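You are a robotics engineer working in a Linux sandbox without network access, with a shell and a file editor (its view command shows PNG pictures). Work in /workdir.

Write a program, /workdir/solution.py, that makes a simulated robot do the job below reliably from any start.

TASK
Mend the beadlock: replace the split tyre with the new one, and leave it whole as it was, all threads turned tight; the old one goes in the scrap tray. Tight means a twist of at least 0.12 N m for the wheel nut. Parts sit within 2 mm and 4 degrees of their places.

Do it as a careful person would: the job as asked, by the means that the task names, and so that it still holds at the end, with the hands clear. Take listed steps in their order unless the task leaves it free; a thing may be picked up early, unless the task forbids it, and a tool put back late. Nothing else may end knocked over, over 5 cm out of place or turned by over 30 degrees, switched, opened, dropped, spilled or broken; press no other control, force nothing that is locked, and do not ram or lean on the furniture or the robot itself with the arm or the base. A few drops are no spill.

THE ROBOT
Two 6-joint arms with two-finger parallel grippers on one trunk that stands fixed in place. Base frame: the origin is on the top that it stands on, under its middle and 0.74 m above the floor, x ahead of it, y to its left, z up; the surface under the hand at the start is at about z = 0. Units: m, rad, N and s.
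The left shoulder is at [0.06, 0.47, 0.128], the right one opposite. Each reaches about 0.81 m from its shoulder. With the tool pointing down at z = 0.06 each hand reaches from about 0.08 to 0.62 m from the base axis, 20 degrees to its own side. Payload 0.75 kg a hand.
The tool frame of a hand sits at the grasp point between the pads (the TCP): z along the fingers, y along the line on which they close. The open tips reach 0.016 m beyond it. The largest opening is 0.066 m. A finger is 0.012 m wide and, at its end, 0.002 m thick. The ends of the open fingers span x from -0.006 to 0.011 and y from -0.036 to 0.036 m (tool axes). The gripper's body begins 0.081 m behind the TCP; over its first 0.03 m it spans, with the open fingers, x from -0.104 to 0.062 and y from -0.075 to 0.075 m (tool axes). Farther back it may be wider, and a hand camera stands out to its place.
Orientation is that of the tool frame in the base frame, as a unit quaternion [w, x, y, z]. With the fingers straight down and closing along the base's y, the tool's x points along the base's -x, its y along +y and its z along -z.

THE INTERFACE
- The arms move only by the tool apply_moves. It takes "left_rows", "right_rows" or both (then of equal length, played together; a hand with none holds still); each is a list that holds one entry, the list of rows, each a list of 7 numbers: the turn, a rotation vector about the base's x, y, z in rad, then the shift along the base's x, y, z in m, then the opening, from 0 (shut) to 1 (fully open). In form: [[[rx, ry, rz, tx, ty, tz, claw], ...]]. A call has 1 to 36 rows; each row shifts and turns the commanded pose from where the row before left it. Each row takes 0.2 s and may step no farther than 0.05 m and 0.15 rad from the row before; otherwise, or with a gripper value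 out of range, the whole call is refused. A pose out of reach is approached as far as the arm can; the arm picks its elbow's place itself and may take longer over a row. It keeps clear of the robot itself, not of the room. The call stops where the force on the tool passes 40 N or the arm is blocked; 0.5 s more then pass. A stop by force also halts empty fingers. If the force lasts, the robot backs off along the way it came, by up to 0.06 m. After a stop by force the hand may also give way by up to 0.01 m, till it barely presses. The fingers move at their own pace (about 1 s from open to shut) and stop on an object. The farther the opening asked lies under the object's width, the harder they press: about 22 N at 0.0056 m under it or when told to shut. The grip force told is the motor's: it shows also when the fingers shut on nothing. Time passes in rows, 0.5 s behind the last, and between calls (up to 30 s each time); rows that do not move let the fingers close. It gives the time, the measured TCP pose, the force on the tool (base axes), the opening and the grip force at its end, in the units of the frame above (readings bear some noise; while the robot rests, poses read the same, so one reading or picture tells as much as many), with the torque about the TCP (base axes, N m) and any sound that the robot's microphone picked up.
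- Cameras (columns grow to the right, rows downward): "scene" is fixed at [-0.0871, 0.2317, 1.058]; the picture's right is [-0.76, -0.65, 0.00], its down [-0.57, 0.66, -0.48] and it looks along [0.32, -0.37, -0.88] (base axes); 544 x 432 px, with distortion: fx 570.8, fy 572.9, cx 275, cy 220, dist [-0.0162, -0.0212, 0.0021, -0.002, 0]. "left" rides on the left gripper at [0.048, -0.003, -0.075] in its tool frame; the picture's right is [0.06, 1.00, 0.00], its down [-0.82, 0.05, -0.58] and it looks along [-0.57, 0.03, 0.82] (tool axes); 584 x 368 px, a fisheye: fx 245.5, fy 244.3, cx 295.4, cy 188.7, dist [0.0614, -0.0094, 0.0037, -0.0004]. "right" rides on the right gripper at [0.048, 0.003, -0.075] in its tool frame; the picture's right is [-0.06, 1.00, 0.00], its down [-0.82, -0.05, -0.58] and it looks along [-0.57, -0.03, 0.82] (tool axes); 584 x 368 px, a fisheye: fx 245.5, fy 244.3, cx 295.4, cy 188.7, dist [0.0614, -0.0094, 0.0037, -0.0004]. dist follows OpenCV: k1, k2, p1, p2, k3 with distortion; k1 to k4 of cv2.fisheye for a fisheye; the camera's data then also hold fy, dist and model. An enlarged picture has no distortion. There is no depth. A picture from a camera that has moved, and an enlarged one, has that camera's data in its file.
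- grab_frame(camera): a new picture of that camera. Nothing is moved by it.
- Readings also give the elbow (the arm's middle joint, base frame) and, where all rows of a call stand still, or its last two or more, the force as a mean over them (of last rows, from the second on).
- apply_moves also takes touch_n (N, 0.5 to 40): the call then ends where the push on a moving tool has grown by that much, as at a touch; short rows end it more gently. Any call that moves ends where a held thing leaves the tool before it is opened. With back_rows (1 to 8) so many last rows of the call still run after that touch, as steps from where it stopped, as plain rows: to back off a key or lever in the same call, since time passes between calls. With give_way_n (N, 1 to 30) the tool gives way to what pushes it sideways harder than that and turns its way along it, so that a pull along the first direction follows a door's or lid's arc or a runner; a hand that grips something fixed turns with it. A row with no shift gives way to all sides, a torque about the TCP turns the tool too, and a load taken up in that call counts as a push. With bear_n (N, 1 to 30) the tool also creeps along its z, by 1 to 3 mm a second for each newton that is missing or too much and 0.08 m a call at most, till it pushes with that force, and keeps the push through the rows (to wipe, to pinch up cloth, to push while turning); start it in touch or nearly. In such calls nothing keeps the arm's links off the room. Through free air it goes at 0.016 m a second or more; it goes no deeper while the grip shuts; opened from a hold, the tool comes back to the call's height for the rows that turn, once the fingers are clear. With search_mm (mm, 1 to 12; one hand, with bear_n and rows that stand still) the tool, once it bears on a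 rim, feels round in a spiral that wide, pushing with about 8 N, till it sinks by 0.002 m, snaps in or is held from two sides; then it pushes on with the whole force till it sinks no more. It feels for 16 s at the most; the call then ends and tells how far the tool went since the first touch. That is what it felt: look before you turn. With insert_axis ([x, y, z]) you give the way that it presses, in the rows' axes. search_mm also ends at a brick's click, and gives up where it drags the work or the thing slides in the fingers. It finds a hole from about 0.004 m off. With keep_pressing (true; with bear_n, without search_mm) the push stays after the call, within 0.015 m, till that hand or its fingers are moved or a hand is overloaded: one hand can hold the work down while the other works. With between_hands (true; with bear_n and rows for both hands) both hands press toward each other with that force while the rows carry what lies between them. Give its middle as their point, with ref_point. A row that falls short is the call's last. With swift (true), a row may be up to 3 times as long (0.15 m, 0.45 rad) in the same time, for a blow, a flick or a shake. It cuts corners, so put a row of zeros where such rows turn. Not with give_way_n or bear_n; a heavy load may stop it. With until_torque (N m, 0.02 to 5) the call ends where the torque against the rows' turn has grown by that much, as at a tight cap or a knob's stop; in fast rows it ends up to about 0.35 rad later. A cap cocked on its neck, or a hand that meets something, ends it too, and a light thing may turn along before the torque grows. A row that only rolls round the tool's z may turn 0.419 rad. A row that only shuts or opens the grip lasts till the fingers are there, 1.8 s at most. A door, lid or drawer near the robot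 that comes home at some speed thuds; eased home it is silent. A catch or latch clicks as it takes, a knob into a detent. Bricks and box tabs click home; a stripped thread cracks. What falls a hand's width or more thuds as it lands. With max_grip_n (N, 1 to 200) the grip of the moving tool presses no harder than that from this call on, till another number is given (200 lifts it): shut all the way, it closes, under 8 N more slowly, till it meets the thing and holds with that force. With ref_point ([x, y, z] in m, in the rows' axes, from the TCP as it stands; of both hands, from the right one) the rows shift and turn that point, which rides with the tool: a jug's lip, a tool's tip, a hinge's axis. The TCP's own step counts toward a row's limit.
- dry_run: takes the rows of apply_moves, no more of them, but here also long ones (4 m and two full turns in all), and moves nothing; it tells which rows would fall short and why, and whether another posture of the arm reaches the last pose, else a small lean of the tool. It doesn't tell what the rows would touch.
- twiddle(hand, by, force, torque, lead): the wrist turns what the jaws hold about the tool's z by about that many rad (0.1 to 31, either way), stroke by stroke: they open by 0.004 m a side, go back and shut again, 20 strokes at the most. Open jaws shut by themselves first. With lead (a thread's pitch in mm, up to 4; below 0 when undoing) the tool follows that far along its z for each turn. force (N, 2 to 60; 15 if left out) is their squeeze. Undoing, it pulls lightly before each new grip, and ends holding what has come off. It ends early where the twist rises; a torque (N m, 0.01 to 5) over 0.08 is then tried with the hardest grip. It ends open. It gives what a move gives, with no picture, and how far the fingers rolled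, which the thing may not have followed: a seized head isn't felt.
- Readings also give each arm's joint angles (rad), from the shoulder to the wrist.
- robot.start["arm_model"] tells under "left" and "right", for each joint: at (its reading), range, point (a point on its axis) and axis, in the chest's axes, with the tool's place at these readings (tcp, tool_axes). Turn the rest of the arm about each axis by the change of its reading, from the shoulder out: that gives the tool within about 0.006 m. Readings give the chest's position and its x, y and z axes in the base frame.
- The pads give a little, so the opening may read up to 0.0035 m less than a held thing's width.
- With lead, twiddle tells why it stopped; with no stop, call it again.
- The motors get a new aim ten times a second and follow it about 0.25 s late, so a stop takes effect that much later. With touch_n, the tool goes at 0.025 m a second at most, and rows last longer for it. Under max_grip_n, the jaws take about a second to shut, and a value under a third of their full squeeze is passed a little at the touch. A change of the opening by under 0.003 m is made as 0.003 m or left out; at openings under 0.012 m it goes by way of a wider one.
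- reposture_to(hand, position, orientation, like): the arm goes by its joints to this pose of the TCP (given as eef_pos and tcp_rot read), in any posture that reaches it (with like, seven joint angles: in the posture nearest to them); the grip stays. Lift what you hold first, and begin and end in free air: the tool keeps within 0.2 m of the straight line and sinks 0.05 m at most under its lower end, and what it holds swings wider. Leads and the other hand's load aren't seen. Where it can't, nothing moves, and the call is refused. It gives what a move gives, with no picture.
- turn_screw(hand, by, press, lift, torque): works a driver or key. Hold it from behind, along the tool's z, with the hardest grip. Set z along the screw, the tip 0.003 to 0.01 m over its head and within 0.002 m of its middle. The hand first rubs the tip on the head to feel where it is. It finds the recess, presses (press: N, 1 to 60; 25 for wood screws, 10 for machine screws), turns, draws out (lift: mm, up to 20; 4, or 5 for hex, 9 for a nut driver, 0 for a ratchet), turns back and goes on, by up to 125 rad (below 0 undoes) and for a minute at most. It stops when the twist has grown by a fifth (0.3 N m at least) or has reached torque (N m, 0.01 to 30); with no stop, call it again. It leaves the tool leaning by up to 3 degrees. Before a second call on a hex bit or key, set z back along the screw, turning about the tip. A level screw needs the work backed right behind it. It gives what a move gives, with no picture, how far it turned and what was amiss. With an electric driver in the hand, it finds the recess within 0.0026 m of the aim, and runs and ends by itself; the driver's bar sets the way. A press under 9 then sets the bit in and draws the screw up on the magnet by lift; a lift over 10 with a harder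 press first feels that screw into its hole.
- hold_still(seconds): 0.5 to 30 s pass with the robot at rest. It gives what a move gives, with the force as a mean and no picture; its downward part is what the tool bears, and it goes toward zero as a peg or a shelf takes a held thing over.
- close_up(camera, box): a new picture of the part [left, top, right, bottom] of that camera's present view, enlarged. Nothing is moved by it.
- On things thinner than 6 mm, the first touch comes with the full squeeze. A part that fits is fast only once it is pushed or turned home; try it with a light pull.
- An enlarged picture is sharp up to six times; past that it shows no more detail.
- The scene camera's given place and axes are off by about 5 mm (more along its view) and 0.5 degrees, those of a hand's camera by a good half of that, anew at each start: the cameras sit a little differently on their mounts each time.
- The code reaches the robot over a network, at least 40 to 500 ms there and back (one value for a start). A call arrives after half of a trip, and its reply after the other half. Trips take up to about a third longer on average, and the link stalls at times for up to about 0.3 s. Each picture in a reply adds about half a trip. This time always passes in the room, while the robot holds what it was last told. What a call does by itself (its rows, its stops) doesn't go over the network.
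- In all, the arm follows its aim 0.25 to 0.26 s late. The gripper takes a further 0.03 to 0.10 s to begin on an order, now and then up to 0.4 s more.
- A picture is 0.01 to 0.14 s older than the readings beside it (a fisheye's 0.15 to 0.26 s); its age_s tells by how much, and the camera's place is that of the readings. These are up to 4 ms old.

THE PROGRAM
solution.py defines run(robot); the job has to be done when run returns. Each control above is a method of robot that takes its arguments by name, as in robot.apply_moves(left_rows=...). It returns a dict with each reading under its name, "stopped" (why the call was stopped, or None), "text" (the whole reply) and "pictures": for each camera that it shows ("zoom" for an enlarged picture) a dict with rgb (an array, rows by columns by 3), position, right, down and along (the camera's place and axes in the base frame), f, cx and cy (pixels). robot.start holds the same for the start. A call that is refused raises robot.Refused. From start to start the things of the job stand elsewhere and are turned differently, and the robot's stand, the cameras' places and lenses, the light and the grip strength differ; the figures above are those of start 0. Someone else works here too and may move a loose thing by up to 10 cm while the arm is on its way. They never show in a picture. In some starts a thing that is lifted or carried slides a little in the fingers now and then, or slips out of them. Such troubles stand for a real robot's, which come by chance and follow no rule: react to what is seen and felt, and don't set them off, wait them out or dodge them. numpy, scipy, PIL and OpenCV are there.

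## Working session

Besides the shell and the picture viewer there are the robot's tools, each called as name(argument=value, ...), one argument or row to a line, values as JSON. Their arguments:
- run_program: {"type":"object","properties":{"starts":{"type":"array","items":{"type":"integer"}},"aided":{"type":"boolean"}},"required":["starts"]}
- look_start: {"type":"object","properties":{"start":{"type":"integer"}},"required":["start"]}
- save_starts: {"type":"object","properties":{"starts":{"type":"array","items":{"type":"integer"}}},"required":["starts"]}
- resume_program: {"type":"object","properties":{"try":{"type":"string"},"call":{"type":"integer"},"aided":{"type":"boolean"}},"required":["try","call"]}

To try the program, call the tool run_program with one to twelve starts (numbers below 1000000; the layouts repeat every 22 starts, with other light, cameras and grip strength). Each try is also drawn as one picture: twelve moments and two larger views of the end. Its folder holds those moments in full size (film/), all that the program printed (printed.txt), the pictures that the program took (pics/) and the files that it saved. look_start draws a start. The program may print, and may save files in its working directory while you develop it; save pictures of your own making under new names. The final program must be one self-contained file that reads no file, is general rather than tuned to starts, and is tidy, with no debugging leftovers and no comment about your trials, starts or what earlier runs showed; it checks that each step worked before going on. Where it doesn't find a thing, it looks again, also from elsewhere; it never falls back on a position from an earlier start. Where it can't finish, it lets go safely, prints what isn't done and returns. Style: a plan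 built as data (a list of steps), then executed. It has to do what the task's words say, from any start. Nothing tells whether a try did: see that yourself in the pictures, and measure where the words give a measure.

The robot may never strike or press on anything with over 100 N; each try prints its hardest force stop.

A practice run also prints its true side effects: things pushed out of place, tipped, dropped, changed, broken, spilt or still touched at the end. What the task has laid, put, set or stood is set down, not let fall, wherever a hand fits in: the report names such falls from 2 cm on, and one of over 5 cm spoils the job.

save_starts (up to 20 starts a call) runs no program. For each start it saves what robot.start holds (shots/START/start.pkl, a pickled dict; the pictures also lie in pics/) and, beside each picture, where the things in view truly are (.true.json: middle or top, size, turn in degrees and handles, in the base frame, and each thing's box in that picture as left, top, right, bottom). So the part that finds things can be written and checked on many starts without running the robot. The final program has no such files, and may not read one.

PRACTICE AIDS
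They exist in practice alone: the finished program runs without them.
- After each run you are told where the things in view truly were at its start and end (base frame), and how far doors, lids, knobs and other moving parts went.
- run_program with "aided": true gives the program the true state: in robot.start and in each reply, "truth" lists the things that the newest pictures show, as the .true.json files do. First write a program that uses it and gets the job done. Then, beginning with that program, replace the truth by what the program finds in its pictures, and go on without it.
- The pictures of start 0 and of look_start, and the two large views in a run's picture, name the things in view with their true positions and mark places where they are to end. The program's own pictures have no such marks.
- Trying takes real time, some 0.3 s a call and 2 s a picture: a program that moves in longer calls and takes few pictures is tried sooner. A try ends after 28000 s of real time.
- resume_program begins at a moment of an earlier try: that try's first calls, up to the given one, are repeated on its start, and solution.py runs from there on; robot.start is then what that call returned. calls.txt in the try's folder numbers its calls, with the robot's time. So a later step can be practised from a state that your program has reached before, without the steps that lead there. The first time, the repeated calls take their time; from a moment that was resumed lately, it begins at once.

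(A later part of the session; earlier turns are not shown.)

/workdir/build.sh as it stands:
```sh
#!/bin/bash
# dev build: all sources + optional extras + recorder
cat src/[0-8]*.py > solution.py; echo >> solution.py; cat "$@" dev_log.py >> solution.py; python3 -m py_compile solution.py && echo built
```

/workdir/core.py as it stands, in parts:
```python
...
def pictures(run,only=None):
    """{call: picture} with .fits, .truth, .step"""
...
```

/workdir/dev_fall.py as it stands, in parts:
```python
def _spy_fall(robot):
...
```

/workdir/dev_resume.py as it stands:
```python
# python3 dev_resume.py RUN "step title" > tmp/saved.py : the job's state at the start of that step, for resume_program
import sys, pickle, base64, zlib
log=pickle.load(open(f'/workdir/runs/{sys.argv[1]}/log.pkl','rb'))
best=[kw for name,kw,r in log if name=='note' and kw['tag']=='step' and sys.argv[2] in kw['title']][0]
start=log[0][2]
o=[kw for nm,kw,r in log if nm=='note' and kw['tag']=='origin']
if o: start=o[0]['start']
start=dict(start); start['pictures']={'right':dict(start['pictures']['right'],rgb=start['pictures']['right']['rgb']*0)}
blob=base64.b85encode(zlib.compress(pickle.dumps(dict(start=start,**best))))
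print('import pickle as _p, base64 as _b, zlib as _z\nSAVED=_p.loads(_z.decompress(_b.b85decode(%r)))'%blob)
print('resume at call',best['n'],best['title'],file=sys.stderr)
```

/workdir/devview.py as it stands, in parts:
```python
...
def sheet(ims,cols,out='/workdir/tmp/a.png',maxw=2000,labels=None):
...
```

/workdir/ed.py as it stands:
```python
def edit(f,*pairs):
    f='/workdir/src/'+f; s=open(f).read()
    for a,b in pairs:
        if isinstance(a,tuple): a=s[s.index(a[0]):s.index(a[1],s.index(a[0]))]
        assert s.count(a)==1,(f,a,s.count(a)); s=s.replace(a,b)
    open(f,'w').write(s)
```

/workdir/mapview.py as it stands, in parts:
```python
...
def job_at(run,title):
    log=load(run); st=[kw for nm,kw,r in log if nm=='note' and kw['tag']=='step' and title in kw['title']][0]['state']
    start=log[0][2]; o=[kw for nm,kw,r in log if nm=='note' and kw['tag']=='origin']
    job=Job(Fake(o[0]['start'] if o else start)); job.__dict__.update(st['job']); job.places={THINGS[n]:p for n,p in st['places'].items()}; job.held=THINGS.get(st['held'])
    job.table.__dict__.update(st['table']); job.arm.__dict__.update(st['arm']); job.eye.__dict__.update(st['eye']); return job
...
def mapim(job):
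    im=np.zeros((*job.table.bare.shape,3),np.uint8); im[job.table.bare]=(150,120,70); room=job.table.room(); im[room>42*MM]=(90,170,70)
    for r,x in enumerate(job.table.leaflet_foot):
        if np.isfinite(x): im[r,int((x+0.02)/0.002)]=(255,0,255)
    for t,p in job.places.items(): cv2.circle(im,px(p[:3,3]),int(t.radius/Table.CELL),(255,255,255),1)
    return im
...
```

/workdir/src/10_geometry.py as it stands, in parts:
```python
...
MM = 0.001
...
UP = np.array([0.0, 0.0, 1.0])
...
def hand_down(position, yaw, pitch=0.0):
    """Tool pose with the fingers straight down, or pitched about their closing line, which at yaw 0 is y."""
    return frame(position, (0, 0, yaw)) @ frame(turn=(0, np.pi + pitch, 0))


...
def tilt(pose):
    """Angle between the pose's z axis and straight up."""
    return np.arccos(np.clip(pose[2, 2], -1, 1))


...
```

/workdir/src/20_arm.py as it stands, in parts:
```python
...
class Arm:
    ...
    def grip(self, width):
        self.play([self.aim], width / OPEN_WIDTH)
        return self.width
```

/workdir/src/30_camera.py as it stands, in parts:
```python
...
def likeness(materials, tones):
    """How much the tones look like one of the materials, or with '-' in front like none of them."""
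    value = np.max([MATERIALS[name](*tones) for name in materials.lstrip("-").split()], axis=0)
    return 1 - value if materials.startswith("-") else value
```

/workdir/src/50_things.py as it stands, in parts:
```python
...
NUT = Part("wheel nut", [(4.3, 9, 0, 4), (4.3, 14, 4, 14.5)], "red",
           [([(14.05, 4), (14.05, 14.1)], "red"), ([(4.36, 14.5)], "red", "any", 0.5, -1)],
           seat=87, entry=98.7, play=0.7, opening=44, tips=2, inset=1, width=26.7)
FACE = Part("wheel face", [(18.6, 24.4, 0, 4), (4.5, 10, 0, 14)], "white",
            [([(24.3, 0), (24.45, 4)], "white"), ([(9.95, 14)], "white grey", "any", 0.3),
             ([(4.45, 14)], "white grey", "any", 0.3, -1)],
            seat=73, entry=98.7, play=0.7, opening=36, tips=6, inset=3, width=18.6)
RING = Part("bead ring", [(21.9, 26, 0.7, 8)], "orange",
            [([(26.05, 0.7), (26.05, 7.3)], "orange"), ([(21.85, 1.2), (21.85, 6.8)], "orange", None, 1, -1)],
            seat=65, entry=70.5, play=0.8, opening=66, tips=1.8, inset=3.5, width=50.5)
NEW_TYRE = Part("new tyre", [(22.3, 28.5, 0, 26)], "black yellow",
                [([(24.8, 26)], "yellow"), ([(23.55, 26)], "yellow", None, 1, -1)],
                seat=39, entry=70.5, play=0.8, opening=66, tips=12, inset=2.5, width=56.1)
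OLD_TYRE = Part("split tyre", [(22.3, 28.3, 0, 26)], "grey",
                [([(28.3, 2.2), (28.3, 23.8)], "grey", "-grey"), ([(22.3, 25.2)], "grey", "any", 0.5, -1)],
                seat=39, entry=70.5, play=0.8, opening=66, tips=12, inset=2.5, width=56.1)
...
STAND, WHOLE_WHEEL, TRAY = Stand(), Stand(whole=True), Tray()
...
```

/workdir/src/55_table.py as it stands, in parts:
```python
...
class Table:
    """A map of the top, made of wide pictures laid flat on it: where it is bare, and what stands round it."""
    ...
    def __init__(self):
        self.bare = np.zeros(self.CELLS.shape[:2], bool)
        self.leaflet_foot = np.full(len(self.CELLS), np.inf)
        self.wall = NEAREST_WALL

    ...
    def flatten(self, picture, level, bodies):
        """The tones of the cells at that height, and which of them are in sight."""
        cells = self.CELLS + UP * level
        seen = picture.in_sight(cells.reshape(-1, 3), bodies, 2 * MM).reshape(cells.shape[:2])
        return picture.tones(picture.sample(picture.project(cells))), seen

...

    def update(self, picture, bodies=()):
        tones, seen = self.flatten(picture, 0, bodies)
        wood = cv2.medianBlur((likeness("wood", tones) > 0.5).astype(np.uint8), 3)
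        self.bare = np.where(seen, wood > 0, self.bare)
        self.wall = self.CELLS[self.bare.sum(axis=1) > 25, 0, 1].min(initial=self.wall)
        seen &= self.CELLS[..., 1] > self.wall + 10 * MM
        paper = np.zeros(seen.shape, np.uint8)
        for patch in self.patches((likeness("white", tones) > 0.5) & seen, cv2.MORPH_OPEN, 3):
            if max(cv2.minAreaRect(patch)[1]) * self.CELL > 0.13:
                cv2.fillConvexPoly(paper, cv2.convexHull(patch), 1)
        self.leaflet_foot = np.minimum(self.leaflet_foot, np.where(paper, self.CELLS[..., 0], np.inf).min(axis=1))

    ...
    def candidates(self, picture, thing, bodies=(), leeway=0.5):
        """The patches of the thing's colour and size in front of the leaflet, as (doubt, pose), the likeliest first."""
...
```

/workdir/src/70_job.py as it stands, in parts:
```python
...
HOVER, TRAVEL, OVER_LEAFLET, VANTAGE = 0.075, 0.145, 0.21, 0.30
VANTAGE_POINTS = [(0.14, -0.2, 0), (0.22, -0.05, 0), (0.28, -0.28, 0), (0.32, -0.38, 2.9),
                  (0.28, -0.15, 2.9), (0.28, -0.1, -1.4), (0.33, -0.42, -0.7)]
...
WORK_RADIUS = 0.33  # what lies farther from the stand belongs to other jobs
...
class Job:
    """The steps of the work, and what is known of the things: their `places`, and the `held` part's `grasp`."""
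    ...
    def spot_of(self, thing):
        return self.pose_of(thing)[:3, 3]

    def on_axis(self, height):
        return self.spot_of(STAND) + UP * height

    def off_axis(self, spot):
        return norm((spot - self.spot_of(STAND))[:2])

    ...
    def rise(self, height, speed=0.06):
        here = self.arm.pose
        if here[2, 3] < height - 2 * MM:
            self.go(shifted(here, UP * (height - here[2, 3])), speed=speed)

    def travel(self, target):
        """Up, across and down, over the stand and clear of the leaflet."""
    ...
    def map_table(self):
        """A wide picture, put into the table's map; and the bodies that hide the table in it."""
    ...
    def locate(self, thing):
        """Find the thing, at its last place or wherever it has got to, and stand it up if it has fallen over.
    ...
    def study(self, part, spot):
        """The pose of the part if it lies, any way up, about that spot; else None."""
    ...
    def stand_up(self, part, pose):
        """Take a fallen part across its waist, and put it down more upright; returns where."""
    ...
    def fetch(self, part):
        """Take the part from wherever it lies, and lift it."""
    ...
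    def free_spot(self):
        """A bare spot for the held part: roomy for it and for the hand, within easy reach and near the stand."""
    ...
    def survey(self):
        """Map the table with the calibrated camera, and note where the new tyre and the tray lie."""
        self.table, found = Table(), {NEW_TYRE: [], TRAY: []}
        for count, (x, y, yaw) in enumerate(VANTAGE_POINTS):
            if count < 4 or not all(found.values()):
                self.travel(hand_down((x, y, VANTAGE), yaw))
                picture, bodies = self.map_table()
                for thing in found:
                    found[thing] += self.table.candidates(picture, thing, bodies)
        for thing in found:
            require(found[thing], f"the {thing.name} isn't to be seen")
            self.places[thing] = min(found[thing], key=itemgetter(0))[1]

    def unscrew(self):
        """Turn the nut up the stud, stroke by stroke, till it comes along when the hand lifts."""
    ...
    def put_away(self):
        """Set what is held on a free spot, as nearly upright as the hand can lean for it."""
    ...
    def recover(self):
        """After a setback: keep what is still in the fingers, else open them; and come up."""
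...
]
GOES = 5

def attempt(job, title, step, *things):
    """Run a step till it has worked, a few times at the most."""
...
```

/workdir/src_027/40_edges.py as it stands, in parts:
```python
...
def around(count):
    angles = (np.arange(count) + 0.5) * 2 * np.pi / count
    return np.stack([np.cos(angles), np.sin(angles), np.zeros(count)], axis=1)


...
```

```bash
cd /workdir && head -120 runs/028_start11/out.txt | cut -c1-190
```

```text
== find new tyre call 313 t 620
  331 new tyre n 0 0.00 at [373. -348.5 0.] d[0. 0. 0.] tilt 0.0 hand [2.4 2.7 148.] w65.9 | true [332. -298. 71.] y-162.0 t23
   climb 340 0.74 [-17.   14.1  42.2]
 S 340 study new tyre at [ 373. -349.   13.] -> [ 339. -306.   82.] t123 low 50.6 true [ 332. -298.   84.] t23
  343 new tyre n 63 0.44 at [333. -305.8 72.3] d[-5.8 0.4 3.7] tilt 1.6 hand [4.7 -1.3 73.5] w65.9 | fix 0.89 rel [-18.6 2.2 72.3] | true [332. -298. 71.] y-162.0 t23
   climb 356 0.73 [-1.7  1.3  4.6]
 S 356 study new tyre at [ 339. -306.   82.] -> [ 337. -306.   84.] t155 low 59.9 true [ 332. -298.   84.] t23
 S 356 hand [ 331. -306.   94.] yaw 179 lean 20 camera up q [ 0.68 -0.19  2.3  -0.25  0.78 -2.18] low 77.9 room 9.7 
   climb 363 0.73 [-0.  0.  0.]
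   climb 368 0.71 [-0.4  0.4 -0.1]
   climb 370 0.74 [-0.1 -0.1  0. ]
   climb 373 0.76 [ 0.1  0.  -0. ]
 S shut 56.3 of 56.0
 S 375 hand [ 331. -430.   24.] yaw -0 lean 5 camera down q [ 0.16 -0.07  2.41  0.04  0.71  0.24] low 7.8 room 28.2 left 180
  386 new tyre n143 1.00 at [330.4 -430.5 -0.2] d[0.4 -0.5 -0.2] tilt 0.3 hand [-1.6 -1.4 75.6] w65.9 | true [329. -423. 0.] y17.0 t0
R new tyre True true [ 329. -423.   13.] t0
== find bead ring call 386 t 785
  404 bead ring n 31 0.41 at [353. -309.1 64.5] d[1.3 -1.1 -0.5] tilt 0.1 hand [1.1 -3.1 76.] w65.9 | fix 0.86 rel [1.3 -1.1 64.5] | true [348. -301. 62.] y-96.0 t19
   climb 418 0.88 [ 2.4 -2.6  9.8]
 S 418 study bead ring at [ 352. -308.   69.] -> [ 353. -309.   67.] t163 low 55.1 true [ 348. -301.   66.] t19
 S 418 hand [ 350. -306.   75.] yaw 133 lean 8 camera up q [ 0.59  0.03  2.07 -0.09  1.02 -1.59] low 58.5 room 4.5 
   climb 424 0.83 [-0.5  0.1 -0.3]
   climb 426 0.84 [-0.1  0.2  0. ]
   climb 429 0.85 [-0.   0.1  0. ]
   climb 431 0.82 [ 0.1 -0.1  0. ]
 S shut 50.6 of 51.0
 S 433 hand [ 206. -237.   17.] yaw 30 lean 25 camera up q [0.9  0.25 2.08 0.23 1.22 0.36] low 1.7 room 13.5 left 180
  441 bead ring n137 0.96 at [200.8 -239. 0.6] d[0.8 1. 0.6] tilt 0.2 hand [-1.7 -0.2 78.3] w65.6 | true [195. -234. 0.] y162.0 t0
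R bead ring True true [ 195. -234.    4.] t0
== find wheel face call 441 t 910
  459 wheel face n 0 0.00 at [366.9 -256.8 0.] d[0. 0. 0.] tilt 0.0 hand [-0. 1.2 143.] w35.8 | true [423. -204. 0.] y-77.0 t0
   climb 471 0.22 [  1.3 -11.4   3.3]
 S 471 study wheel face at [ 367. -257.    2.] -> None true [ 423. -204.    7.] t0
   climb 485 0.25 [ 4.4  2.8 -1.5]
 S 485 study wheel face at [ 321. -336.    2.] -> None true [ 423. -204.    7.] t0
  489 wheel face n 0 0.00 at [331.4 -307.8 -0.3] d[3.4 0.2 -0.3] tilt 0.0 hand [-0.3 1.9 145.8] w35.8 | fix 0.81 rel [-20.2 0.3 -0.3] | true [423. -204. 0.] y-77.0 t0
   climb 502 0.22 [ 4.4 -6.8  5.9]
 S 502 study wheel face at [ 328. -308.    2.] -> None true [ 423. -204.    7.] t0
  505 wheel face n 30 0.29 at [347.3 -309.2 67.3] d[-4.3 -1.1 -5.7] tilt 0.1 hand [8.5 0. 77.8] w35.8 | fix 0.86 rel [-4.3 -1.1 67.3] | true [423. -204. 0.] y-77.0 t0
   climb 518 0.29 [  2.8 -15.1   0.2]
 S 518 study wheel face at [ 352. -308.   75.] -> None true [ 423. -204.    7.] t0
find wheel face: the wheel face isn't to be seen
  538 wheel face n 0 0.00 at [320. -272.5 0.] d[0. 0. 0.] tilt 0.0 hand [0.6 0.8 144.7] w35.8 | true [423. -204. 0.] y-77.0 t0
   climb 552 0.21 [ 6. -6. -1.]
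 S 552 study wheel face at [ 320. -273.    2.] -> None true [ 423. -204.    7.] t0
  555 wheel face n 0 0.00 at [353.1 -256.5 0.] d[0. 0. 0.] tilt 0.0 hand [-4.3 -2.7 145.] w35.8 | true [423. -204. 0.] y-77.0 t0
   climb 567 0.22 [ 0.9 -8.5  1.9]
 S 567 study wheel face at [ 353. -256.    2.] -> None true [ 423. -204.    7.] t0
  570 wheel face n 0 0.00 at [368.6 -252.5 0.] d[0. 0. 0.] tilt 0.0 hand [-1.4 -2. 145.5] w35.8 | true [423. -204. 0.] y-77.0 t0
   climb 582 0.21 [  1.5 -18.2   0.6]
 S 582 study wheel face at [ 369. -252.    2.] -> None true [ 423. -204.    7.] t0
   climb 596 0.22 [ 3.4 -1.5  6.3]
 S 596 study wheel face at [ 323. -308.    2.] -> None true [ 423. -204.    7.] t0
  599 wheel face n 0 0.00 at [320.8 -360.7 0.] d[0. 0. 0.] tilt 0.0 hand [4.6 -2.4 143.9] w35.8 | true [423. -204. 0.] y-77.0 t0
   climb 612 0.24 [3.9 3.7 0.6]
 S 612 study wheel face at [ 321. -361.    2.] -> None true [ 423. -204.    7.] t0
   climb 626 0.23 [ 3.6 -3.9  4.1]
 S 626 study wheel face at [ 325. -325.    2.] -> None true [ 423. -204.    7.] t0
  629 wheel face n 21 0.23 at [347.4 -309.3 67.2] d[-4.3 -1.2 -5.8] tilt 0.0 hand [5.9 -0.7 78.5] w35.8 | fix 0.85 rel [-4.3 -1.2 67.2] | true [423. -204. 0.] y-77.0 t0
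   climb 642 0.30 [ 3.5 -1.8 10.4]
 S 642 study wheel face at [ 352. -308.   75.] -> None true [ 423. -204.    7.] t0
find wheel face: the wheel face isn't to be seen
  662 wheel face n 0 0.00 at [352. -256. 0.] d[0. 0. 0.] tilt 0.0 hand [6.3 3.5 138.9] w35.8 | true [423. -204. 0.] y-77.0 t0
   climb 675 0.22 [ 1.8 -8.6  0.2]
 S 675 study wheel face at [ 352. -256.    2.] -> None true [ 423. -204.    7.] t0
   climb 689 0.23 [ 2.9 -1.2  7.8]
 S 689 study wheel face at [ 323. -312.    2.] -> None true [ 423. -204.    7.] t0
  692 wheel face n 28 0.26 at [347.3 -309.1 67.4] d[-4.4 -1.1 -5.6] tilt 0.0 hand [7.5 -2.7 77.9] w35.8 | fix 0.88 rel [-4.4 -1.1 67.4] | true [423. -204. 0.] y-77.0 t0
   climb 705 0.29 [ 3.5 -9.1  9.3]
 S 705 study wheel face at [ 352. -308.   75.] -> None true [ 423. -204.    7.] t0
find wheel face: the wheel face isn't to be seen
   climb 733 0.23 [  0.7 -10.9   6.4]
 S 733 study wheel face at [ 366. -257.    2.] -> None true [ 423. -204.    7.] t0
  737 wheel face n 0 0.00 at [335.5 -308. -0.9] d[10.5 1. -0.9] tilt 0.0 hand [12.6 2.4 149.3] w35.8 | fix 0.81 rel [-16.2 0.1 -0.9] | true [423. -204. 0.] y-77.0 t0
   climb 750 0.22 [ 3.9 -1.4  5.9]
 S 750 study wheel face at [ 325. -309.    2.] -> None true [ 423. -204.    7.] t0
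   climb 760 0.27 [ -0.2 -17.4  11. ]
 S 760 study wheel face at [ 391. -265.    2.] -> None true [ 423. -204.    7.] t0
  763 wheel face n 25 0.24 at [347.7 -309.1 66.9] d[-4. -1.1 -6.1] tilt 0.0 hand [8.4 0. 83.1] w35.8 | fix 0.87 rel [-4. -1.1 66.9] | true [423. -204. 0.] y-77.0 t0
   climb 776 0.29 [ 4.  -0.9  9.3]
 S 776 study wheel face at [ 352. -308.   75.] -> None true [ 423. -204.    7.] t0
find wheel face: the wheel face isn't to be seen
  796 wheel face n 0 0.00 at [352.3 -256.1 0.] d[0. 0. 0.] tilt 0.0 hand [0.8 -2.3 149.6] w35.8 | true [423. -204. 0.] y-77.0 t0
   climb 808 0.22 [  2.4 -14.2  -2.4]
 S 808 study wheel face at [ 352. -256.    2.] -> None true [ 423. -204.    7.] t0
   climb 822 0.23 [ 3.1 -0.6  6.5]
 S 822 study wheel face at [ 323. -306.    2.] -> None true [ 423. -204.    7.] t0
  825 wheel face n 23 0.25 at [346.8 -309.2 68.3] d[-4.8 -1.2 -4.7] tilt 0.1 hand [6.4 -2.6 77.8] w35.8 | fix 0.87 rel [-4.8 -1.2 68.3] | true [423. -204. 0.] y-77.0 t0
   climb 838 0.28 [  2.4 -13.1   0.5]
 S 838 study wheel face at [ 352. -308.   75.] -> None true [ 423. -204.    7.] t0
find wheel face: the wheel face isn't to be seen
R wheel face False true [ 423. -204.    7.] t0
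== find wheel nut call 840 t 1875
  858 wheel nut n 0 0.00 at [187.2 -233.8 0.] d[0. 0. 0.] tilt 0.0 hand [-3.5 -0.8 77.9] w43.8 | true [435. -267. 1.] y-145.0 t0
   climb 873 0.04 [-11.  10. -30.]
 S 873 study wheel nut at [ 187. -234.    9.] -> None true [ 435. -267.    8.] t0
  876 wheel nut n 0 0.00 at [219.6 -260.2 0.] d[0. 0. 0.] tilt 0.0 hand [0.4 -3.1 79.4] w43.8 | true [435. -267. 1.] y-145.0 t0
   climb 891 0.09 [-2.6 -5.6  5. ]
 S 891 study wheel nut at [ 220. -260.    9.] -> None true [ 435. -267.    8.] t0
  894 wheel nut n 0 0.00 at [351.6 -308. 87.] d[0. 0. 0.] tilt 0.0 hand [-0.2 1.7 58.5] w43.8 | fix 0.86 rel [0. 0. 87.] | true [435. -267. 1.] y-145.0 t0
   climb 907 0.00 [27.9 25.6 -5.1]
 S 907 study wheel nut at [ 352. -308.   96.] -> None true [ 435. -267.    8.] t0
find wheel nut: the wheel nut isn't to be seen
  927 wheel nut n 0 0.00 at [220.1 -257.3 0.] d[0. 0. 0.] tilt 0.0 hand [-2.2 0.3 81.3] w43.8 | true [435. -267. 1.] y-145.0 t0
   climb 942 0.09 [-3.8 -5.4  2.5]
 S 942 study wheel nut at [ 220. -257.    9.] -> None true [ 435. -267.    8.] t0
  945 wheel nut n 0 0.00 at [185.9 -236.6 0.] d[0. 0. 0.] tilt 0.0 hand [0.6 -3.7 79.3] w43.8 | true [435. -267. 1.] y-145.0 t0
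   climb 959 0.06 [-14.7  20.9 -42.3]
 S 959 study wheel nut at [ 186. -237.    9.] -> None true [ 435. -267.    8.] t0
  962 wheel nut n 0 0.00 at [309.2 -187.1 0.] d[0. 0. 0.] tilt 0.0 hand [1.1 2.6 76.6] w43.8 | true [435. -267. 1.] y-145.0 t0
   climb 976 0.30 [-0.3  4.5  9.7]
 S 976 study wheel nut at [ 309. -187.    9.] -> None true [ 435. -267.    8.] t0
  979 wheel nut n 0 0.00 at [351.6 -308. 87.] d[0. 0. 0.] tilt 0.0 hand [-0.9 -1.3 57.4] w43.8 | fix 0.87 rel [0. 0. 87.] | true [435. -267. 1.] y-145.0 t0
   climb 992 0.00 [28.  25.5 -5.2]
 S 992 study wheel nut at [ 352. -308.   96.] -> None true [ 435. -267.    8.] t0
find wheel nut: the wheel nut isn't to be seen
  1012 wheel nut n 0 0.00 at [222.3 -256. 0.] d[0. 0. 0.] tilt 0.0 hand [-2.4 -3.2 79.5] w43.8 | true [435. -267. 1.] y-145.0 t0
   climb 1026 0.08 [-5.4 -3.4 -2.3]
 S 1026 study wheel nut at [ 222. -256.    9.] -> None true [ 435. -267.    8.] t0
  1029 wheel nut n 0 0.00 at [186.8 -234.8 0.] d[0. 0. 0.] tilt 0.0 hand [1.2 -4.1 77.9] w43.8 | true [435. -267. 1.] y-145.0 t0
```

```bash
cd /workdir && cat > q.py <<'EOF'
from mapview import *
ps=pictures('028_start11',lambda n,s:441<n<457)
job=job_at('028_start11','find wheel nut'); j0=job_at('028_start11','find new tyre')
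ims=[p.rgb for p in list(ps.values())[:4]]
ims+= [cv2.resize(mapim(j)[::-1].transpose(1,0,2).copy(),None,fx=1.3,fy=1.3) for j in (j0,job)]
sheet(ims,3)
print((job.table.leaflet_foot[200:330:5]/MM)); print((j0.table.leaflet_foot[200:330:5]/MM))
EOF
python3 q.py
```

```text
[446. 442. 438. 436. 432. 428. 426. 422. 418. 416. 412. 408. 406. 406. 408. 410. 412. 414. 416. 418. 418. 420. 422. 424. 426. 428.]
[468. 468. 466. 466. 464. 464. 462. 462. 460. 460. 460. 458. 458. 456. 454. 454. 452. 452. 450. 450. 448. 448. 446. 446. 444. 444.]
```

View /workdir/tmp/a.png

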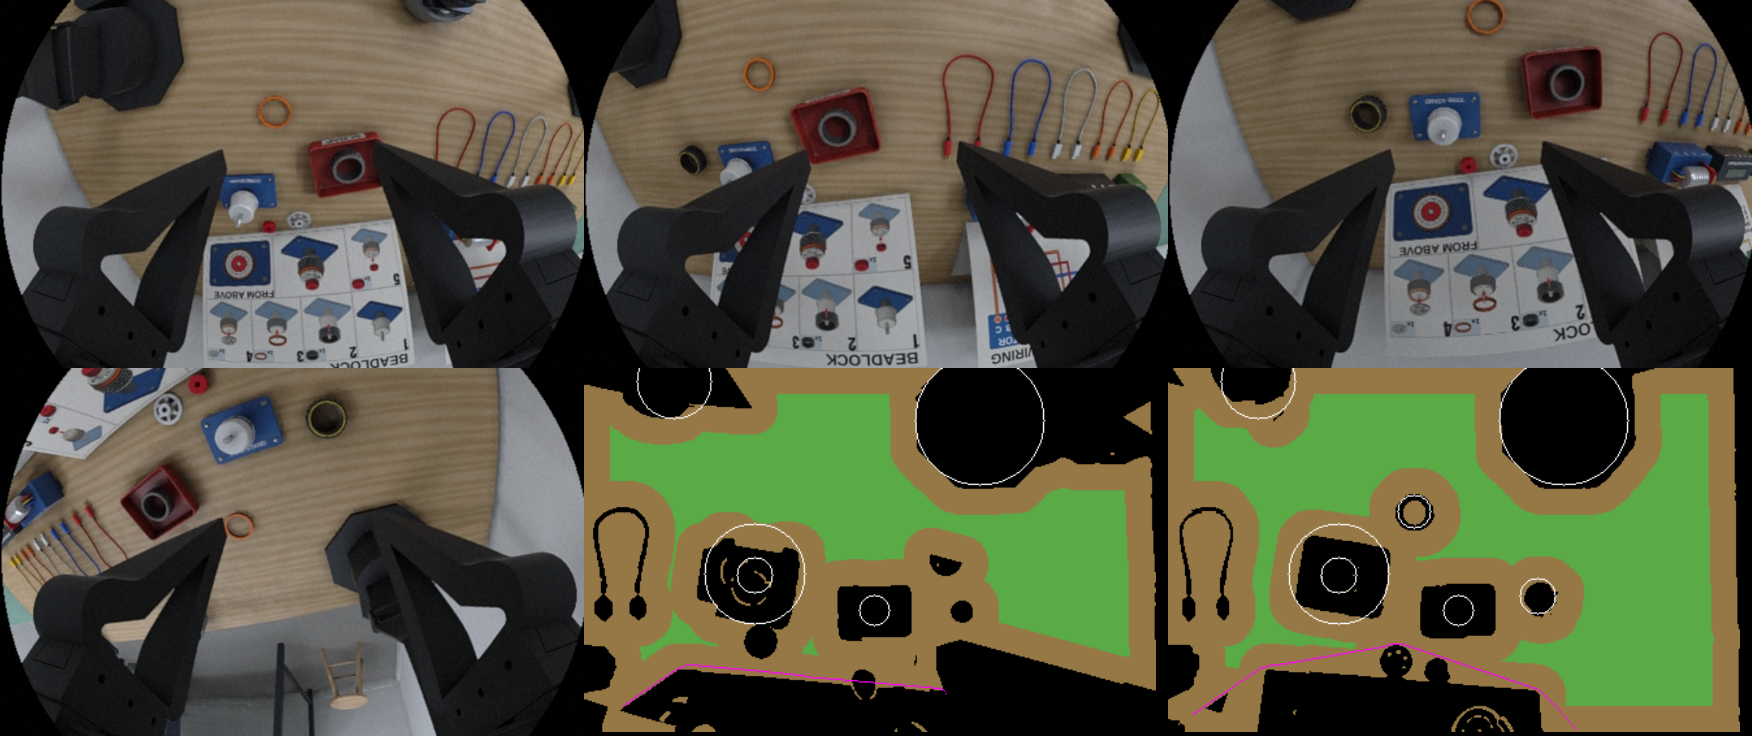

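```bash
cd /workdir && cat > q.py <<'EOF'
from ed import edit
edit('55_table.py',
(('''    def update(self''','''        paper = np.zeros'''),'''    def update(self, picture, bodies):
        tones, seen = self.flatten(picture, 0, bodies)
        wood = cv2.medianBlur((likeness("wood", tones) > 0.5).astype(np.uint8), 3)
        self.bare = np.where(seen, wood > 0, self.bare)
        self.wall = self.CELLS[self.bare.sum(axis=1) > 25, 0, 1].min(initial=self.wall)
        if not self.leaflet_known:
            self.trace_leaflet(tones, seen & (self.CELLS[..., 1] > self.wall + 10 * MM))

    def trace_leaflet(self, tones, seen):
'''),
('''        self.leaflet_foot = np.full(len(self.CELLS), np.inf)
''','''        self.leaflet_foot, self.leaflet_known = np.full(len(self.CELLS), np.inf), False
'''))
edit('70_job.py',('''            self.places[thing] = min(found[thing], key=itemgetter(0))[1]
''','''            self.places[thing] = min(found[thing], key=itemgetter(0))[1]
        self.table.leaflet_known = True
'''))
EOF
python3 q.py; cat > q.py <<'EOF'
from mapview import *
ps=pictures('028_start11',lambda n,s:441<n<457)
job=job_at('028_start11','find wheel face'); j0=job_at('028_start11','find new tyre'); job.table=j0.table
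for n,p in ps.items():
    for part in (FACE,NUT,RING,NEW_TYRE,OLD_TYRE):
        bodies=[(WHOLE_WHEEL,job.places[STAND])]+job.bodies(part)
        print(n,part.name,[('%.2f'%d,(q[:2,3]/MM).round().tolist()) for d,q in job.table.candidates(p,part,bodies,1.9) if job.off_axis(q[:3,3])<WORK_RADIUS])
print({t.name:p[:3,3] for t,p in job.places.items()})
EOF
python3 q.py
```

```text
443 wheel face [('0.40', [430.0, -213.0]), ('1.00', [367.0, -257.0]), ('1.85', [328.0, -308.0])]
443 wheel nut [('0.72', [440.0, -276.0])]
443 bead ring [('0.12', [201.0, -239.0])]
443 new tyre []
443 split tyre [('0.30', [305.0, -120.0]), ('0.80', [347.0, -287.0]), ('1.72', [419.0, -158.0]), ('2.25', [459.0, -331.0])]
445 wheel face [('2.17', [327.0, -311.0])]
445 wheel nut []
445 bead ring [('0.27', [201.0, -239.0])]
445 new tyre [('0.71', [329.0, -427.0]), ('1.62', [130.0, -430.0])]
445 split tyre [('0.26', [300.0, -125.0]), ('1.03', [428.0, -151.0]), ('1.17', [323.0, -302.0])]
447 wheel face [('0.24', [429.0, -214.0]), ('1.92', [325.0, -309.0])]
447 wheel nut [('0.45', [440.0, -277.0])]
447 bead ring [('0.21', [205.0, -241.0])]
447 new tyre [('0.30', [330.0, -429.0]), ('1.32', [157.0, -492.0]), ('1.63', [355.0, -361.0]), ('2.00', [308.0, -116.0])]
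447 split tyre [('0.21', [299.0, -118.0]), ('0.90', [349.0, -308.0]), ('0.93', [426.0, -218.0])]
449 wheel face [('0.26', [430.0, -212.0]), ('1.13', [355.0, -256.0]), ('1.20', [321.0, -336.0])]
449 wheel nut [('0.38', [443.0, -276.0]), ('1.36', [187.0, -233.0]), ('1.63', [228.0, -250.0]), ('1.86', [206.0, -265.0])]
449 bead ring []
449 new tyre [('0.10', [335.0, -431.0]), ('0.64', [369.0, -356.0]), ('1.48', [292.0, -121.0]), ('1.62', [77.0, -418.0]), ('1.94', [161.0, -524.0])]
449 split tyre [('0.36', [429.0, -217.0]), ('0.43', [298.0, -111.0]), ('0.87', [355.0, -308.0]), ('1.59', [73.0, -416.0])]
451 wheel face []
451 wheel nut []
451 bead ring [('0.14', [205.0, -239.0])]
451 new tyre [('1.14', [317.0, -428.0])]
451 split tyre [('0.09', [298.0, -120.0]), ('1.03', [324.0, -301.0])]
454 wheel face [('1.67', [412.0, -215.0]), ('1.79', [513.0, -457.0]), ('2.08', [325.0, -309.0])]
454 wheel nut [('0.99', [433.0, -278.0])]
454 bead ring [('0.26', [202.0, -236.0])]
454 new tyre [('0.64', [329.0, -424.0]), ('1.71', [163.0, -472.0])]
454 split tyre [('0.12', [298.0, -124.0]), ('1.06', [351.0, -299.0]), ('1.66', [517.0, -453.0]), ('1.73', [407.0, -209.0])]
456 wheel face [('0.25', [429.0, -212.0])]
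456 wheel nut [('0.51', [441.0, -276.0])]
456 bead ring []
456 new tyre [('0.14', [331.0, -432.0]), ('0.66', [363.0, -357.0])]
456 split tyre [('0.27', [428.0, -221.0]), ('0.54', [350.0, -326.0]), ('1.62', [371.0, -257.0])]
{'post': array([0., 0., 0.]), "arm's foot": array([ 0.06  , -0.4698,  0.    ]), 'tyre stand': array([ 0.3516, -0.308 ,  0.    ]), 'split tyre': array([ 0.2971, -0.1233,  0.0033]), 'scrap tray': array([ 0.2966, -0.1245,  0.0007]), 'new tyre': array([ 0.3304, -0.4305, -0.0002]), 'bead ring': array([ 0.2008, -0.239 ,  0.0006])}
```

```bash
cd /workdir && cat > exp_j.py <<'EOF'
def experiment(robot):
    tr=_spy_fall(robot); job=Job(robot); rng=np.random.default_rng(SEED); arm=job.arm
    if job.table.bare.shape!=Table().bare.shape:
        job.table=Table()
        for x,y,yaw in VANTAGE_POINTS[:4]: job.travel(hand_down((x,y,VANTAGE),yaw)); job.map_table()
    job.table.leaflet_known=True
    def aim(job,part,goal,rounds):
        job.locate(part); pose=job.places[part]; part.off_upright=lambda p:abs(tilt(p)-goal)
        try:
            for k in range(rounds):
                if k: pose=job.study(part,job.spot_of(part)+UP*part.level); job.places.pop(part)
                job.stand_up(part,pose)
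        finally: del part.off_upright
    def drop(job,part,over_stand):
        job.fetch(part); way=around(12)[rng.integers(12)]
        if over_stand: job.travel(hand_down(job.on_axis(TRAVEL-0.02)+way*rng.uniform(0.002,0.015),0))
        else:
            try: job.travel(hand_down(job.free_spot()+UP*TRAVEL,0,rng.choice([-1,1])*rng.uniform(0.3,0.9)))
            except Setback: pass
        arm.grip(part.width+0.006); job.rise(TRAVEL); arm.grip(0); job.recover()
    for name,mode in CASES:
        part=globals()[name]; n=robot.n()
        try:
            if mode=='edge': aim(job,part,np.pi/2,1)
            elif mode=='flip': aim(job,part,np.pi,2)
            else: drop(job,part,mode=='stand')
        except Setback as e: print('mess failed',e); job.recover(); job.put_away()
        print('-- messed',name,mode)
        ok=attempt(job,'find '+part.name,Job.locate,part); print('R',part.name,mode,ok,tr(part),'calls',robot.n()-n)
        if not ok: break
    attempt(job,'end',lambda j:None)
EOF
sed -i 's/^GOES = 5/GOES = 5/' src/70_job.py
cat > tmp/seed.py <<'EOF'
SEED=1; GOES=2
CASES=[('NEW_TYRE','edge'),('RING','edge'),('NUT','edge'),('FACE','flip'),('NUT','flip')]
EOF
python3 dev_resume.py 023_start11 "put on the new tyre" > tmp/saved.py; ./build.sh tmp/saved.py tmp/seed.py dev_fall.py exp_j.py
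```

```text
built
resume at call 193 put on the new tyre
```

resume_program(
  try="023_start11",
  call=193,
  aided=true,
)

```text
start 11: the program ran to its end; ended at 1341 s after 441 calls; force stops 0; side effects: none; picture: runs/029_start11/film.png
truly, at the start (base frame, m): new tyre middle [0.251, -0.26, 0.013], turned -92.0 degrees; bead ring middle [0.347, -0.3, 0.069], turned -90.0 degrees; spoked wheel face middle [0.347, -0.3, 0.08], turned -90.0 degrees; wheel nut middle [0.347, -0.3, 0.094], turned -90.0 degrees; split tyre middle [0.347, -0.3, 0.052], turned -90.0 degrees; scrap tray top [0.289, -0.118, 0.004], turned -80.0 degrees; wiring chart middle [0.606, 0.33, 0.133], turned -90.0 degrees; wheel leaflet middle [0.545, -0.202, 0.133], turned -84.0 degrees; white plug middle [0.339, 0.279, 0.005], turned -90.0 degrees; blue plug middle [0.339, 0.221, 0.006], turned -90.0 degrees; scrap tray middle [0.289, -0.118, 0.015], turned -80.0 degrees; blue plug middle [0.339, 0.169, 0.006], turned -90.0 degrees; blue lead middle [0.242, 0.195, 0.003]
truly, at the end (base frame, m): new tyre middle [0.349, -0.521, 0.013], turned -147.0 degrees; bead ring middle [0.155, -0.167, 0.004], turned -76.0 degrees; spoked wheel face middle [0.27, -0.41, 0.007], turned -88.0 degrees; wheel nut middle [0.152, -0.075, 0.008], turned -40.0 degrees; split tyre middle [0.289, -0.117, 0.017], turned -90.0 degrees; scrap tray top [0.289, -0.118, 0.004], turned -80.0 degrees; scrap tray middle [0.289, -0.118, 0.015], turned -80.0 degrees; red lead middle [0.242, 0.085, 0.003]; red plug middle [0.339, 0.059, 0.006], turned -90.0 degrees; red plug middle [0.339, 0.111, 0.006], turned -90.0 degrees; blue lead middle [0.242, 0.195, 0.003]; blue plug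 middle [0.339, 0.169, 0.006], turned -90.0 degrees; wiring chart middle [0.606, 0.33, 0.133], turned -90.0 degrees; white plug middle [0.339, 0.279, 0.005], turned -90.0 degrees; blue plug middle [0.339, 0.221, 0.006], turned -90.0 degrees; wheel leaflet middle [0.545, -0.202, 0.133], turned -84.0 degrees
02  2.48] low 1.1 room 35.8 left 175
R bead ring edge True true [ 155. -167.    4.] t0 calls 82
 S 377 hand [ 344. -435.   17.] yaw 150 lean 40 camera up q [ 0.52 -0.04  2.65 -1.3   0.59 -0.84] low 3.4 room 16.8
 S shut 26.2 of 27.0
 S 397 hand [153. -84.  22.] yaw 30 lean 45 camera down q [ 1.66  0.26  2.24 -1.22  0.73  2.25] low 4.4 room 15.4 left 85
-- messed NUT edge
 S 417 study wheel nut at [160. -80.   9.] -> [167. -82.  14.] t90 low 0.1 true [158. -79.  14.] t90
 S 431 study wheel nut at [165. -83.  14.] -> [167. -82.  14.] t91 low 0.3 true [158. -79.  14.] t90
 S 431 hand [158. -87.  19.] yaw -149 lean 41 camera up q [ 1.62  0.24  2.23 -1.12  0.68 -1.04] low 1.6 room 15.2
 S shut 26.6 of 27.0
 S 448 hand [156. -82.  21.] yaw 30 lean 45 camera down q [ 1.65  0.26  2.23 -1.23  0.72  2.25] low 3.1 room 15.2 left 5
R wheel nut edge True true [154. -75.   8.] t0 calls 83
mess failed the hand has no room at the wheel face
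-- messed FACE flip
R wheel face flip True true [ 270. -410.    7.] t0 calls 8
 S 468 hand [155. -83.  15.] yaw -150 lean 40 camera up q [ 1.62  0.25  2.21 -1.09  0.66 -1.04] low 2.0 room 13.6
 S shut 26.6 of 27.0
 S 493 hand [157. -82.  23.] yaw 30 lean 45 camera down q [ 1.65  0.26  2.23 -1.22  0.72  2.24] low 4.9 room 16.8 left 85
 S 512 study wheel nut at [160. -80.   9.] -> [166. -78.  14.] t89 low 0.3 true [156. -74.  14.] t90
 S 512 hand [170. -74.  20.] yaw 31 lean 32 camera up q [1.19 0.67 1.37 0.3  1.61 0.69] low 2.2 room 9.9
 S shut 26.6 of 27.0
 S 527 hand [157. -82.  19.] yaw 30 lean 45 camera down q [ 1.65  0.27  2.23 -1.23  0.72  2.26] low 1.1 room 13.9 left 165
-- messed NUT flip
 S 548 study wheel nut at [160. -80.   9.] -> [165. -78.   8.] t179 low 0.8 None
 S 548 hand [159. -84.  16.] yaw -138 lean 39 camera up q [ 1.55  0.2   2.29 -1.23  0.49 -1.12] low 2.9 room 17.2
 S shut 26.6 of 27.0
 S 568 hand [151. -85.  23.] yaw 30 lean 45 camera down q [ 1.67  0.25  2.24 -1.22  0.73  2.25] low 5.4 room 16.3 left 95
 S 588 study wheel nut at [160. -80.   9.] -> [167. -80.  14.] t90 low -0.2 true [158. -75.  14.] t90
 S 602 study wheel nut at [169. -79.  14.] -> [167. -79.  14.] t91 low 0.4 true [158. -75.  14.] t90
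 S 602 hand [175. -75.  21.] yaw 31 lean 26 camera up q [1.14 0.55 1.55 0.38 1.39 0.54] low 3.3 room 10.4
 S shut 26.9 of 27.0
 S 624 hand [157. -82.  21.] yaw 30 lean 45 camera down q [ 1.65  0.26  2.23 -1.23  0.72  2.25] low 3.2 room 15.6 left 20
R wheel nut flip True true [152. -75.   8.] t0 calls 169
cpu 73 s
```

```bash
cd /workdir; grep -v "^   climb" runs/029_start11/out.txt | cut -c1-170 | head -120
```

```text
  204 new tyre n143 1.00 at [255.4 -265.9 0.7] d[-1.5 0.8 0.7] tilt 0.2 hand [3.2 1.4 70.4] w65.9 | true [251. -260. 0.] y-92.0 t0
 S 204 hand [ 248. -268.   19.] yaw -166 lean 40 camera up q [ 1.22 -0.09  2.72 -1.38  0.56 -0.81] low 5.4 room 13.2 
 S shut 56.3 of 56.0
 S 220 hand [ 348. -526.   37.] yaw -60 lean 45 camera down q [ 0.3  -0.01  2.56 -1.15  0.82  2.39] low 19.8 room 18.7 left 85
-- messed NEW_TYRE edge
== find new tyre call 226 t 463
  229 new tyre n 0 0.00 at [353.8 -540.2 0.1] d[3.8 -10.2 0.1] tilt 0.1 hand [2.6 -13.1 77.7] w65.9 | true [354. -518. 16.] y31.0 t90
 S 243 study new tyre at [ 350. -530.   13.] -> [ 354. -526.   26.] t90 low -2.9 true [ 354. -518.   29.] t90
  246 new tyre n 0 0.00 at [358.8 -535.1 12.9] d[5.1 -8.7 0.3] tilt 0.1 hand [1.4 -9.6 64.] w65.9 | true [354. -518. 16.] y31.0 t90
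 S 260 study new tyre at [ 354. -526.   26.] -> [ 354. -527.   25.] t90 low -3.3 true [ 354. -518.   29.] t90
 S 260 hand [ 349. -520.   31.] yaw 119 lean 36 camera up q [ 0.18 -0.08  2.58 -1.04  0.6  -0.85] low 12.2 room 14.4 
 S shut 56.0 of 56.0
 S 281 hand [ 348. -526.   25.] yaw -60 lean 45 camera down q [ 0.3   0.05  2.57 -1.2   0.8   2.46] low 7.0 room 12.3 left 10
  292 new tyre n143 1.00 at [348.4 -528.9 -1.] d[-1.6 1.1 -1.] tilt 0.4 hand [6.7 -2.1 79.] w65.9 | true [349. -521. 0.] y-147.0 t0
R new tyre edge True true [ 349. -521.   13.] t0 calls 91
  295 bead ring n134 0.94 at [162.1 -269.2 0.6] d[-0.2 0.1 0.1] tilt 0.2 hand [0.6 -0.1 75.5] w65.9 | true [157. -265. 0.] y-89.0 t0
 S 295 hand [ 155. -265.   15.] yaw 150 lean 40 camera up q [ 1.63  0.13  2.42 -0.58  1.11 -0.48] low 1.7 room 32.5 
 S shut 50.6 of 51.0
 S 309 hand [ 151. -170.   34.] yaw -0 lean 45 camera down q [ 1.74  0.19  2.28 -0.86  1.06  2.44] low 16.5 room 32.8 left 85
-- messed RING edge
== find bead ring call 314 t 657
  317 bead ring n 9 0.06 at [161.9 -175.1 1.4] d[1.9 -5.1 1.4] tilt 0.1 hand [-2.2 -7.3 75.] w65.9 | true [153. -175. 22.] y91.0 t90
 S 332 study bead ring at [ 160. -170.    4.] -> [ 160. -178.   26.] t90 low 0.0 true [ 153. -175.   26.] t90
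  335 bead ring n 10 0.07 at [151.9 -179.4 19.2] d[-8.6 -1.3 -2.4] tilt 0.2 hand [8.7 -4.2 57.] w65.9 | true [153. -175. 22.] y91.0 t90
 S 350 study bead ring at [ 161. -178.   26.] -> [ 160. -178.   25.] t90 low -0.6 true [ 153. -175.   26.] t90
 S 350 hand [ 152. -178.   30.] yaw 180 lean 40 camera up q [ 1.7   0.12  2.36 -0.87  0.94 -0.66] low 9.5 room 35.3 
 S shut 50.6 of 51.0
 S 364 hand [ 156. -170.   19.] yaw -0 lean 45 camera down q [ 1.72  0.24  2.29 -0.89  1.02  2.48] low 1.1 room 35.8 left 175
  374 bead ring n138 0.97 at [161.9 -171.1 0.4] d[1.9 -1.1 0.4] tilt 0.2 hand [-1.2 -2.6 76.1] w65.6 | true [155. -167. 0.] y-76.0 t0
R bead ring edge True true [ 155. -167.    4.] t0 calls 82
  377 wheel nut n 69 0.97 at [351. -439.5 0.3] d[0. 0.8 0.3] tilt 0.7 hand [1.1 0.7 74.9] w43.8 | true [350. -432. 1.] y-79.0 t0
 S 377 hand [ 344. -435.   17.] yaw 150 lean 40 camera up q [ 0.52 -0.04  2.65 -1.3   0.59 -0.84] low 3.4 room 16.8 
 S shut 26.2 of 27.0
 S 397 hand [153. -84.  22.] yaw 30 lean 45 camera down q [ 1.66  0.26  2.24 -1.22  0.73  2.25] low 4.4 room 15.4 left 85
-- messed NUT edge
== find wheel nut call 403 t 852
  406 wheel nut n 16 0.22 at [164.8 -84.7 1.2] d[4.8 -4.7 1.2] tilt 0.2 hand [-10.4 -12.3 78.9] w43.5 | true [158. -79. 7.] y121.0 t90
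 S 417 study wheel nut at [160. -80.   9.] -> [167. -82.  14.] t90 low 0.1 true [158. -79.  14.] t90
  420 wheel nut n 13 0.19 at [163.4 -84.9 2.9] d[-1.7 -2. -1.9] tilt 0.3 hand [2.4 -5.6 73.] w44.2 | true [158. -79. 7.] y121.0 t90
 S 431 study wheel nut at [165. -83.  14.] -> [167. -82.  14.] t91 low 0.3 true [158. -79.  14.] t90
 S 431 hand [158. -87.  19.] yaw -149 lean 41 camera up q [ 1.62  0.24  2.23 -1.12  0.68 -1.04] low 1.6 room 15.2 
 S shut 26.6 of 27.0
 S 448 hand [156. -82.  21.] yaw 30 lean 45 camera down q [ 1.65  0.26  2.23 -1.23  0.72  2.25] low 3.1 room 15.2 left 5
  457 wheel nut n 69 0.97 at [161.5 -79.1 1.4] d[1.5 0.9 1.4] tilt 0.3 hand [-9.3 -8. 77.3] w43.5 | true [154. -75. 1.] y-46.0 t0
R wheel nut edge True true [154. -75.   8.] t0 calls 83
  460 wheel face n129 0.98 at [271.8 -417.2 0.] d[-0.1 -0.1 0.1] tilt 0.3 hand [3.8 -2. 77.] w35.5 | true [270. -410. 0.] y-88.0 t0
mess failed the hand has no room at the wheel face
-- messed FACE flip
== find wheel face call 462 t 983
  465 wheel face n128 0.96 at [272. -417.1 0.1] d[0.2 0.1 0.] tilt 0.3 hand [1.8 0.5 75.3] w35.5 | true [270. -410. 0.] y-88.0 t0
R wheel face flip True true [ 270. -410.    7.] t0 calls 8
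  468 wheel nut n 70 0.98 at [161.7 -79.1 1.1] d[0.1 0. -0.2] tilt 0.4 hand [-4. 2.4 69.8] w43.5 | true [154. -75. 1.] y-46.0 t0
 S 468 hand [155. -83.  15.] yaw -150 lean 40 camera up q [ 1.62  0.25  2.21 -1.09  0.66 -1.04] low 2.0 room 13.6 
 S shut 26.6 of 27.0
 S 493 hand [157. -82.  23.] yaw 30 lean 45 camera down q [ 1.65  0.26  2.23 -1.22  0.72  2.24] low 4.9 room 16.8 left 85
 S 512 study wheel nut at [160. -80.   9.] -> [166. -78.  14.] t89 low 0.3 true [156. -74.  14.] t90
 S 512 hand [170. -74.  20.] yaw 31 lean 32 camera up q [1.19 0.67 1.37 0.3  1.61 0.69] low 2.2 room 9.9 
 S shut 26.6 of 27.0
 S 527 hand [157. -82.  19.] yaw 30 lean 45 camera down q [ 1.65  0.27  2.23 -1.23  0.72  2.26] low 1.1 room 13.9 left 165
-- messed NUT flip
== find wheel nut call 534 t 1129
  537 wheel nut n 59 0.88 at [163.6 -78.4 -1.7] d[3.6 1.6 -1.7] tilt 0.3 hand [-9.6 -3.9 79.9] w43.5
 S 548 study wheel nut at [160. -80.   9.] -> [165. -78.   8.] t179 low 0.8 None
 S 548 hand [159. -84.  16.] yaw -138 lean 39 camera up q [ 1.55  0.2   2.29 -1.23  0.49 -1.12] low 2.9 room 17.2 
 S shut 26.6 of 27.0
 S 568 hand [151. -85.  23.] yaw 30 lean 45 camera down q [ 1.67  0.25  2.24 -1.22  0.73  2.25] low 5.4 room 16.3 left 95
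  577 wheel nut n 13 0.17 at [167.7 -80. 0.8] d[7.7 -0. 0.8] tilt 0.4 hand [-16.2 -8.4 77.3] w43.5 | true [158. -75. 7.] y-60.0 t90
 S 588 study wheel nut at [160. -80.   9.] -> [167. -80.  14.] t90 low -0.2 true [158. -75.  14.] t90
  591 wheel nut n 15 0.20 at [172.3 -77. 1.6] d[3.5 1.7 -2.9] tilt 0.2 hand [-3.1 -4.3 76.] w44.2 | true [158. -75. 7.] y-60.0 t90
 S 602 study wheel nut at [169. -79.  14.] -> [167. -79.  14.] t91 low 0.4 true [158. -75.  14.] t90
 S 602 hand [175. -75.  21.] yaw 31 lean 26 camera up q [1.14 0.55 1.55 0.38 1.39 0.54] low 3.3 room 10.4 
 S shut 26.9 of 27.0
 S 624 hand [157. -82.  21.] yaw 30 lean 45 camera down q [ 1.65  0.26  2.23 -1.23  0.72  2.25] low 3.2 room 15.6 left 20
  634 wheel nut n 70 0.98 at [160.9 -79.3 1.4] d[0.9 0.7 1.4] tilt 0.3 hand [-5.7 -4.8 76.6] w43.8 | true [152. -75. 1.] y-40.0 t0
R wheel nut flip True true [152. -75.   8.] t0 calls 169
== end call 634 t 1341
cpu 73 s
```

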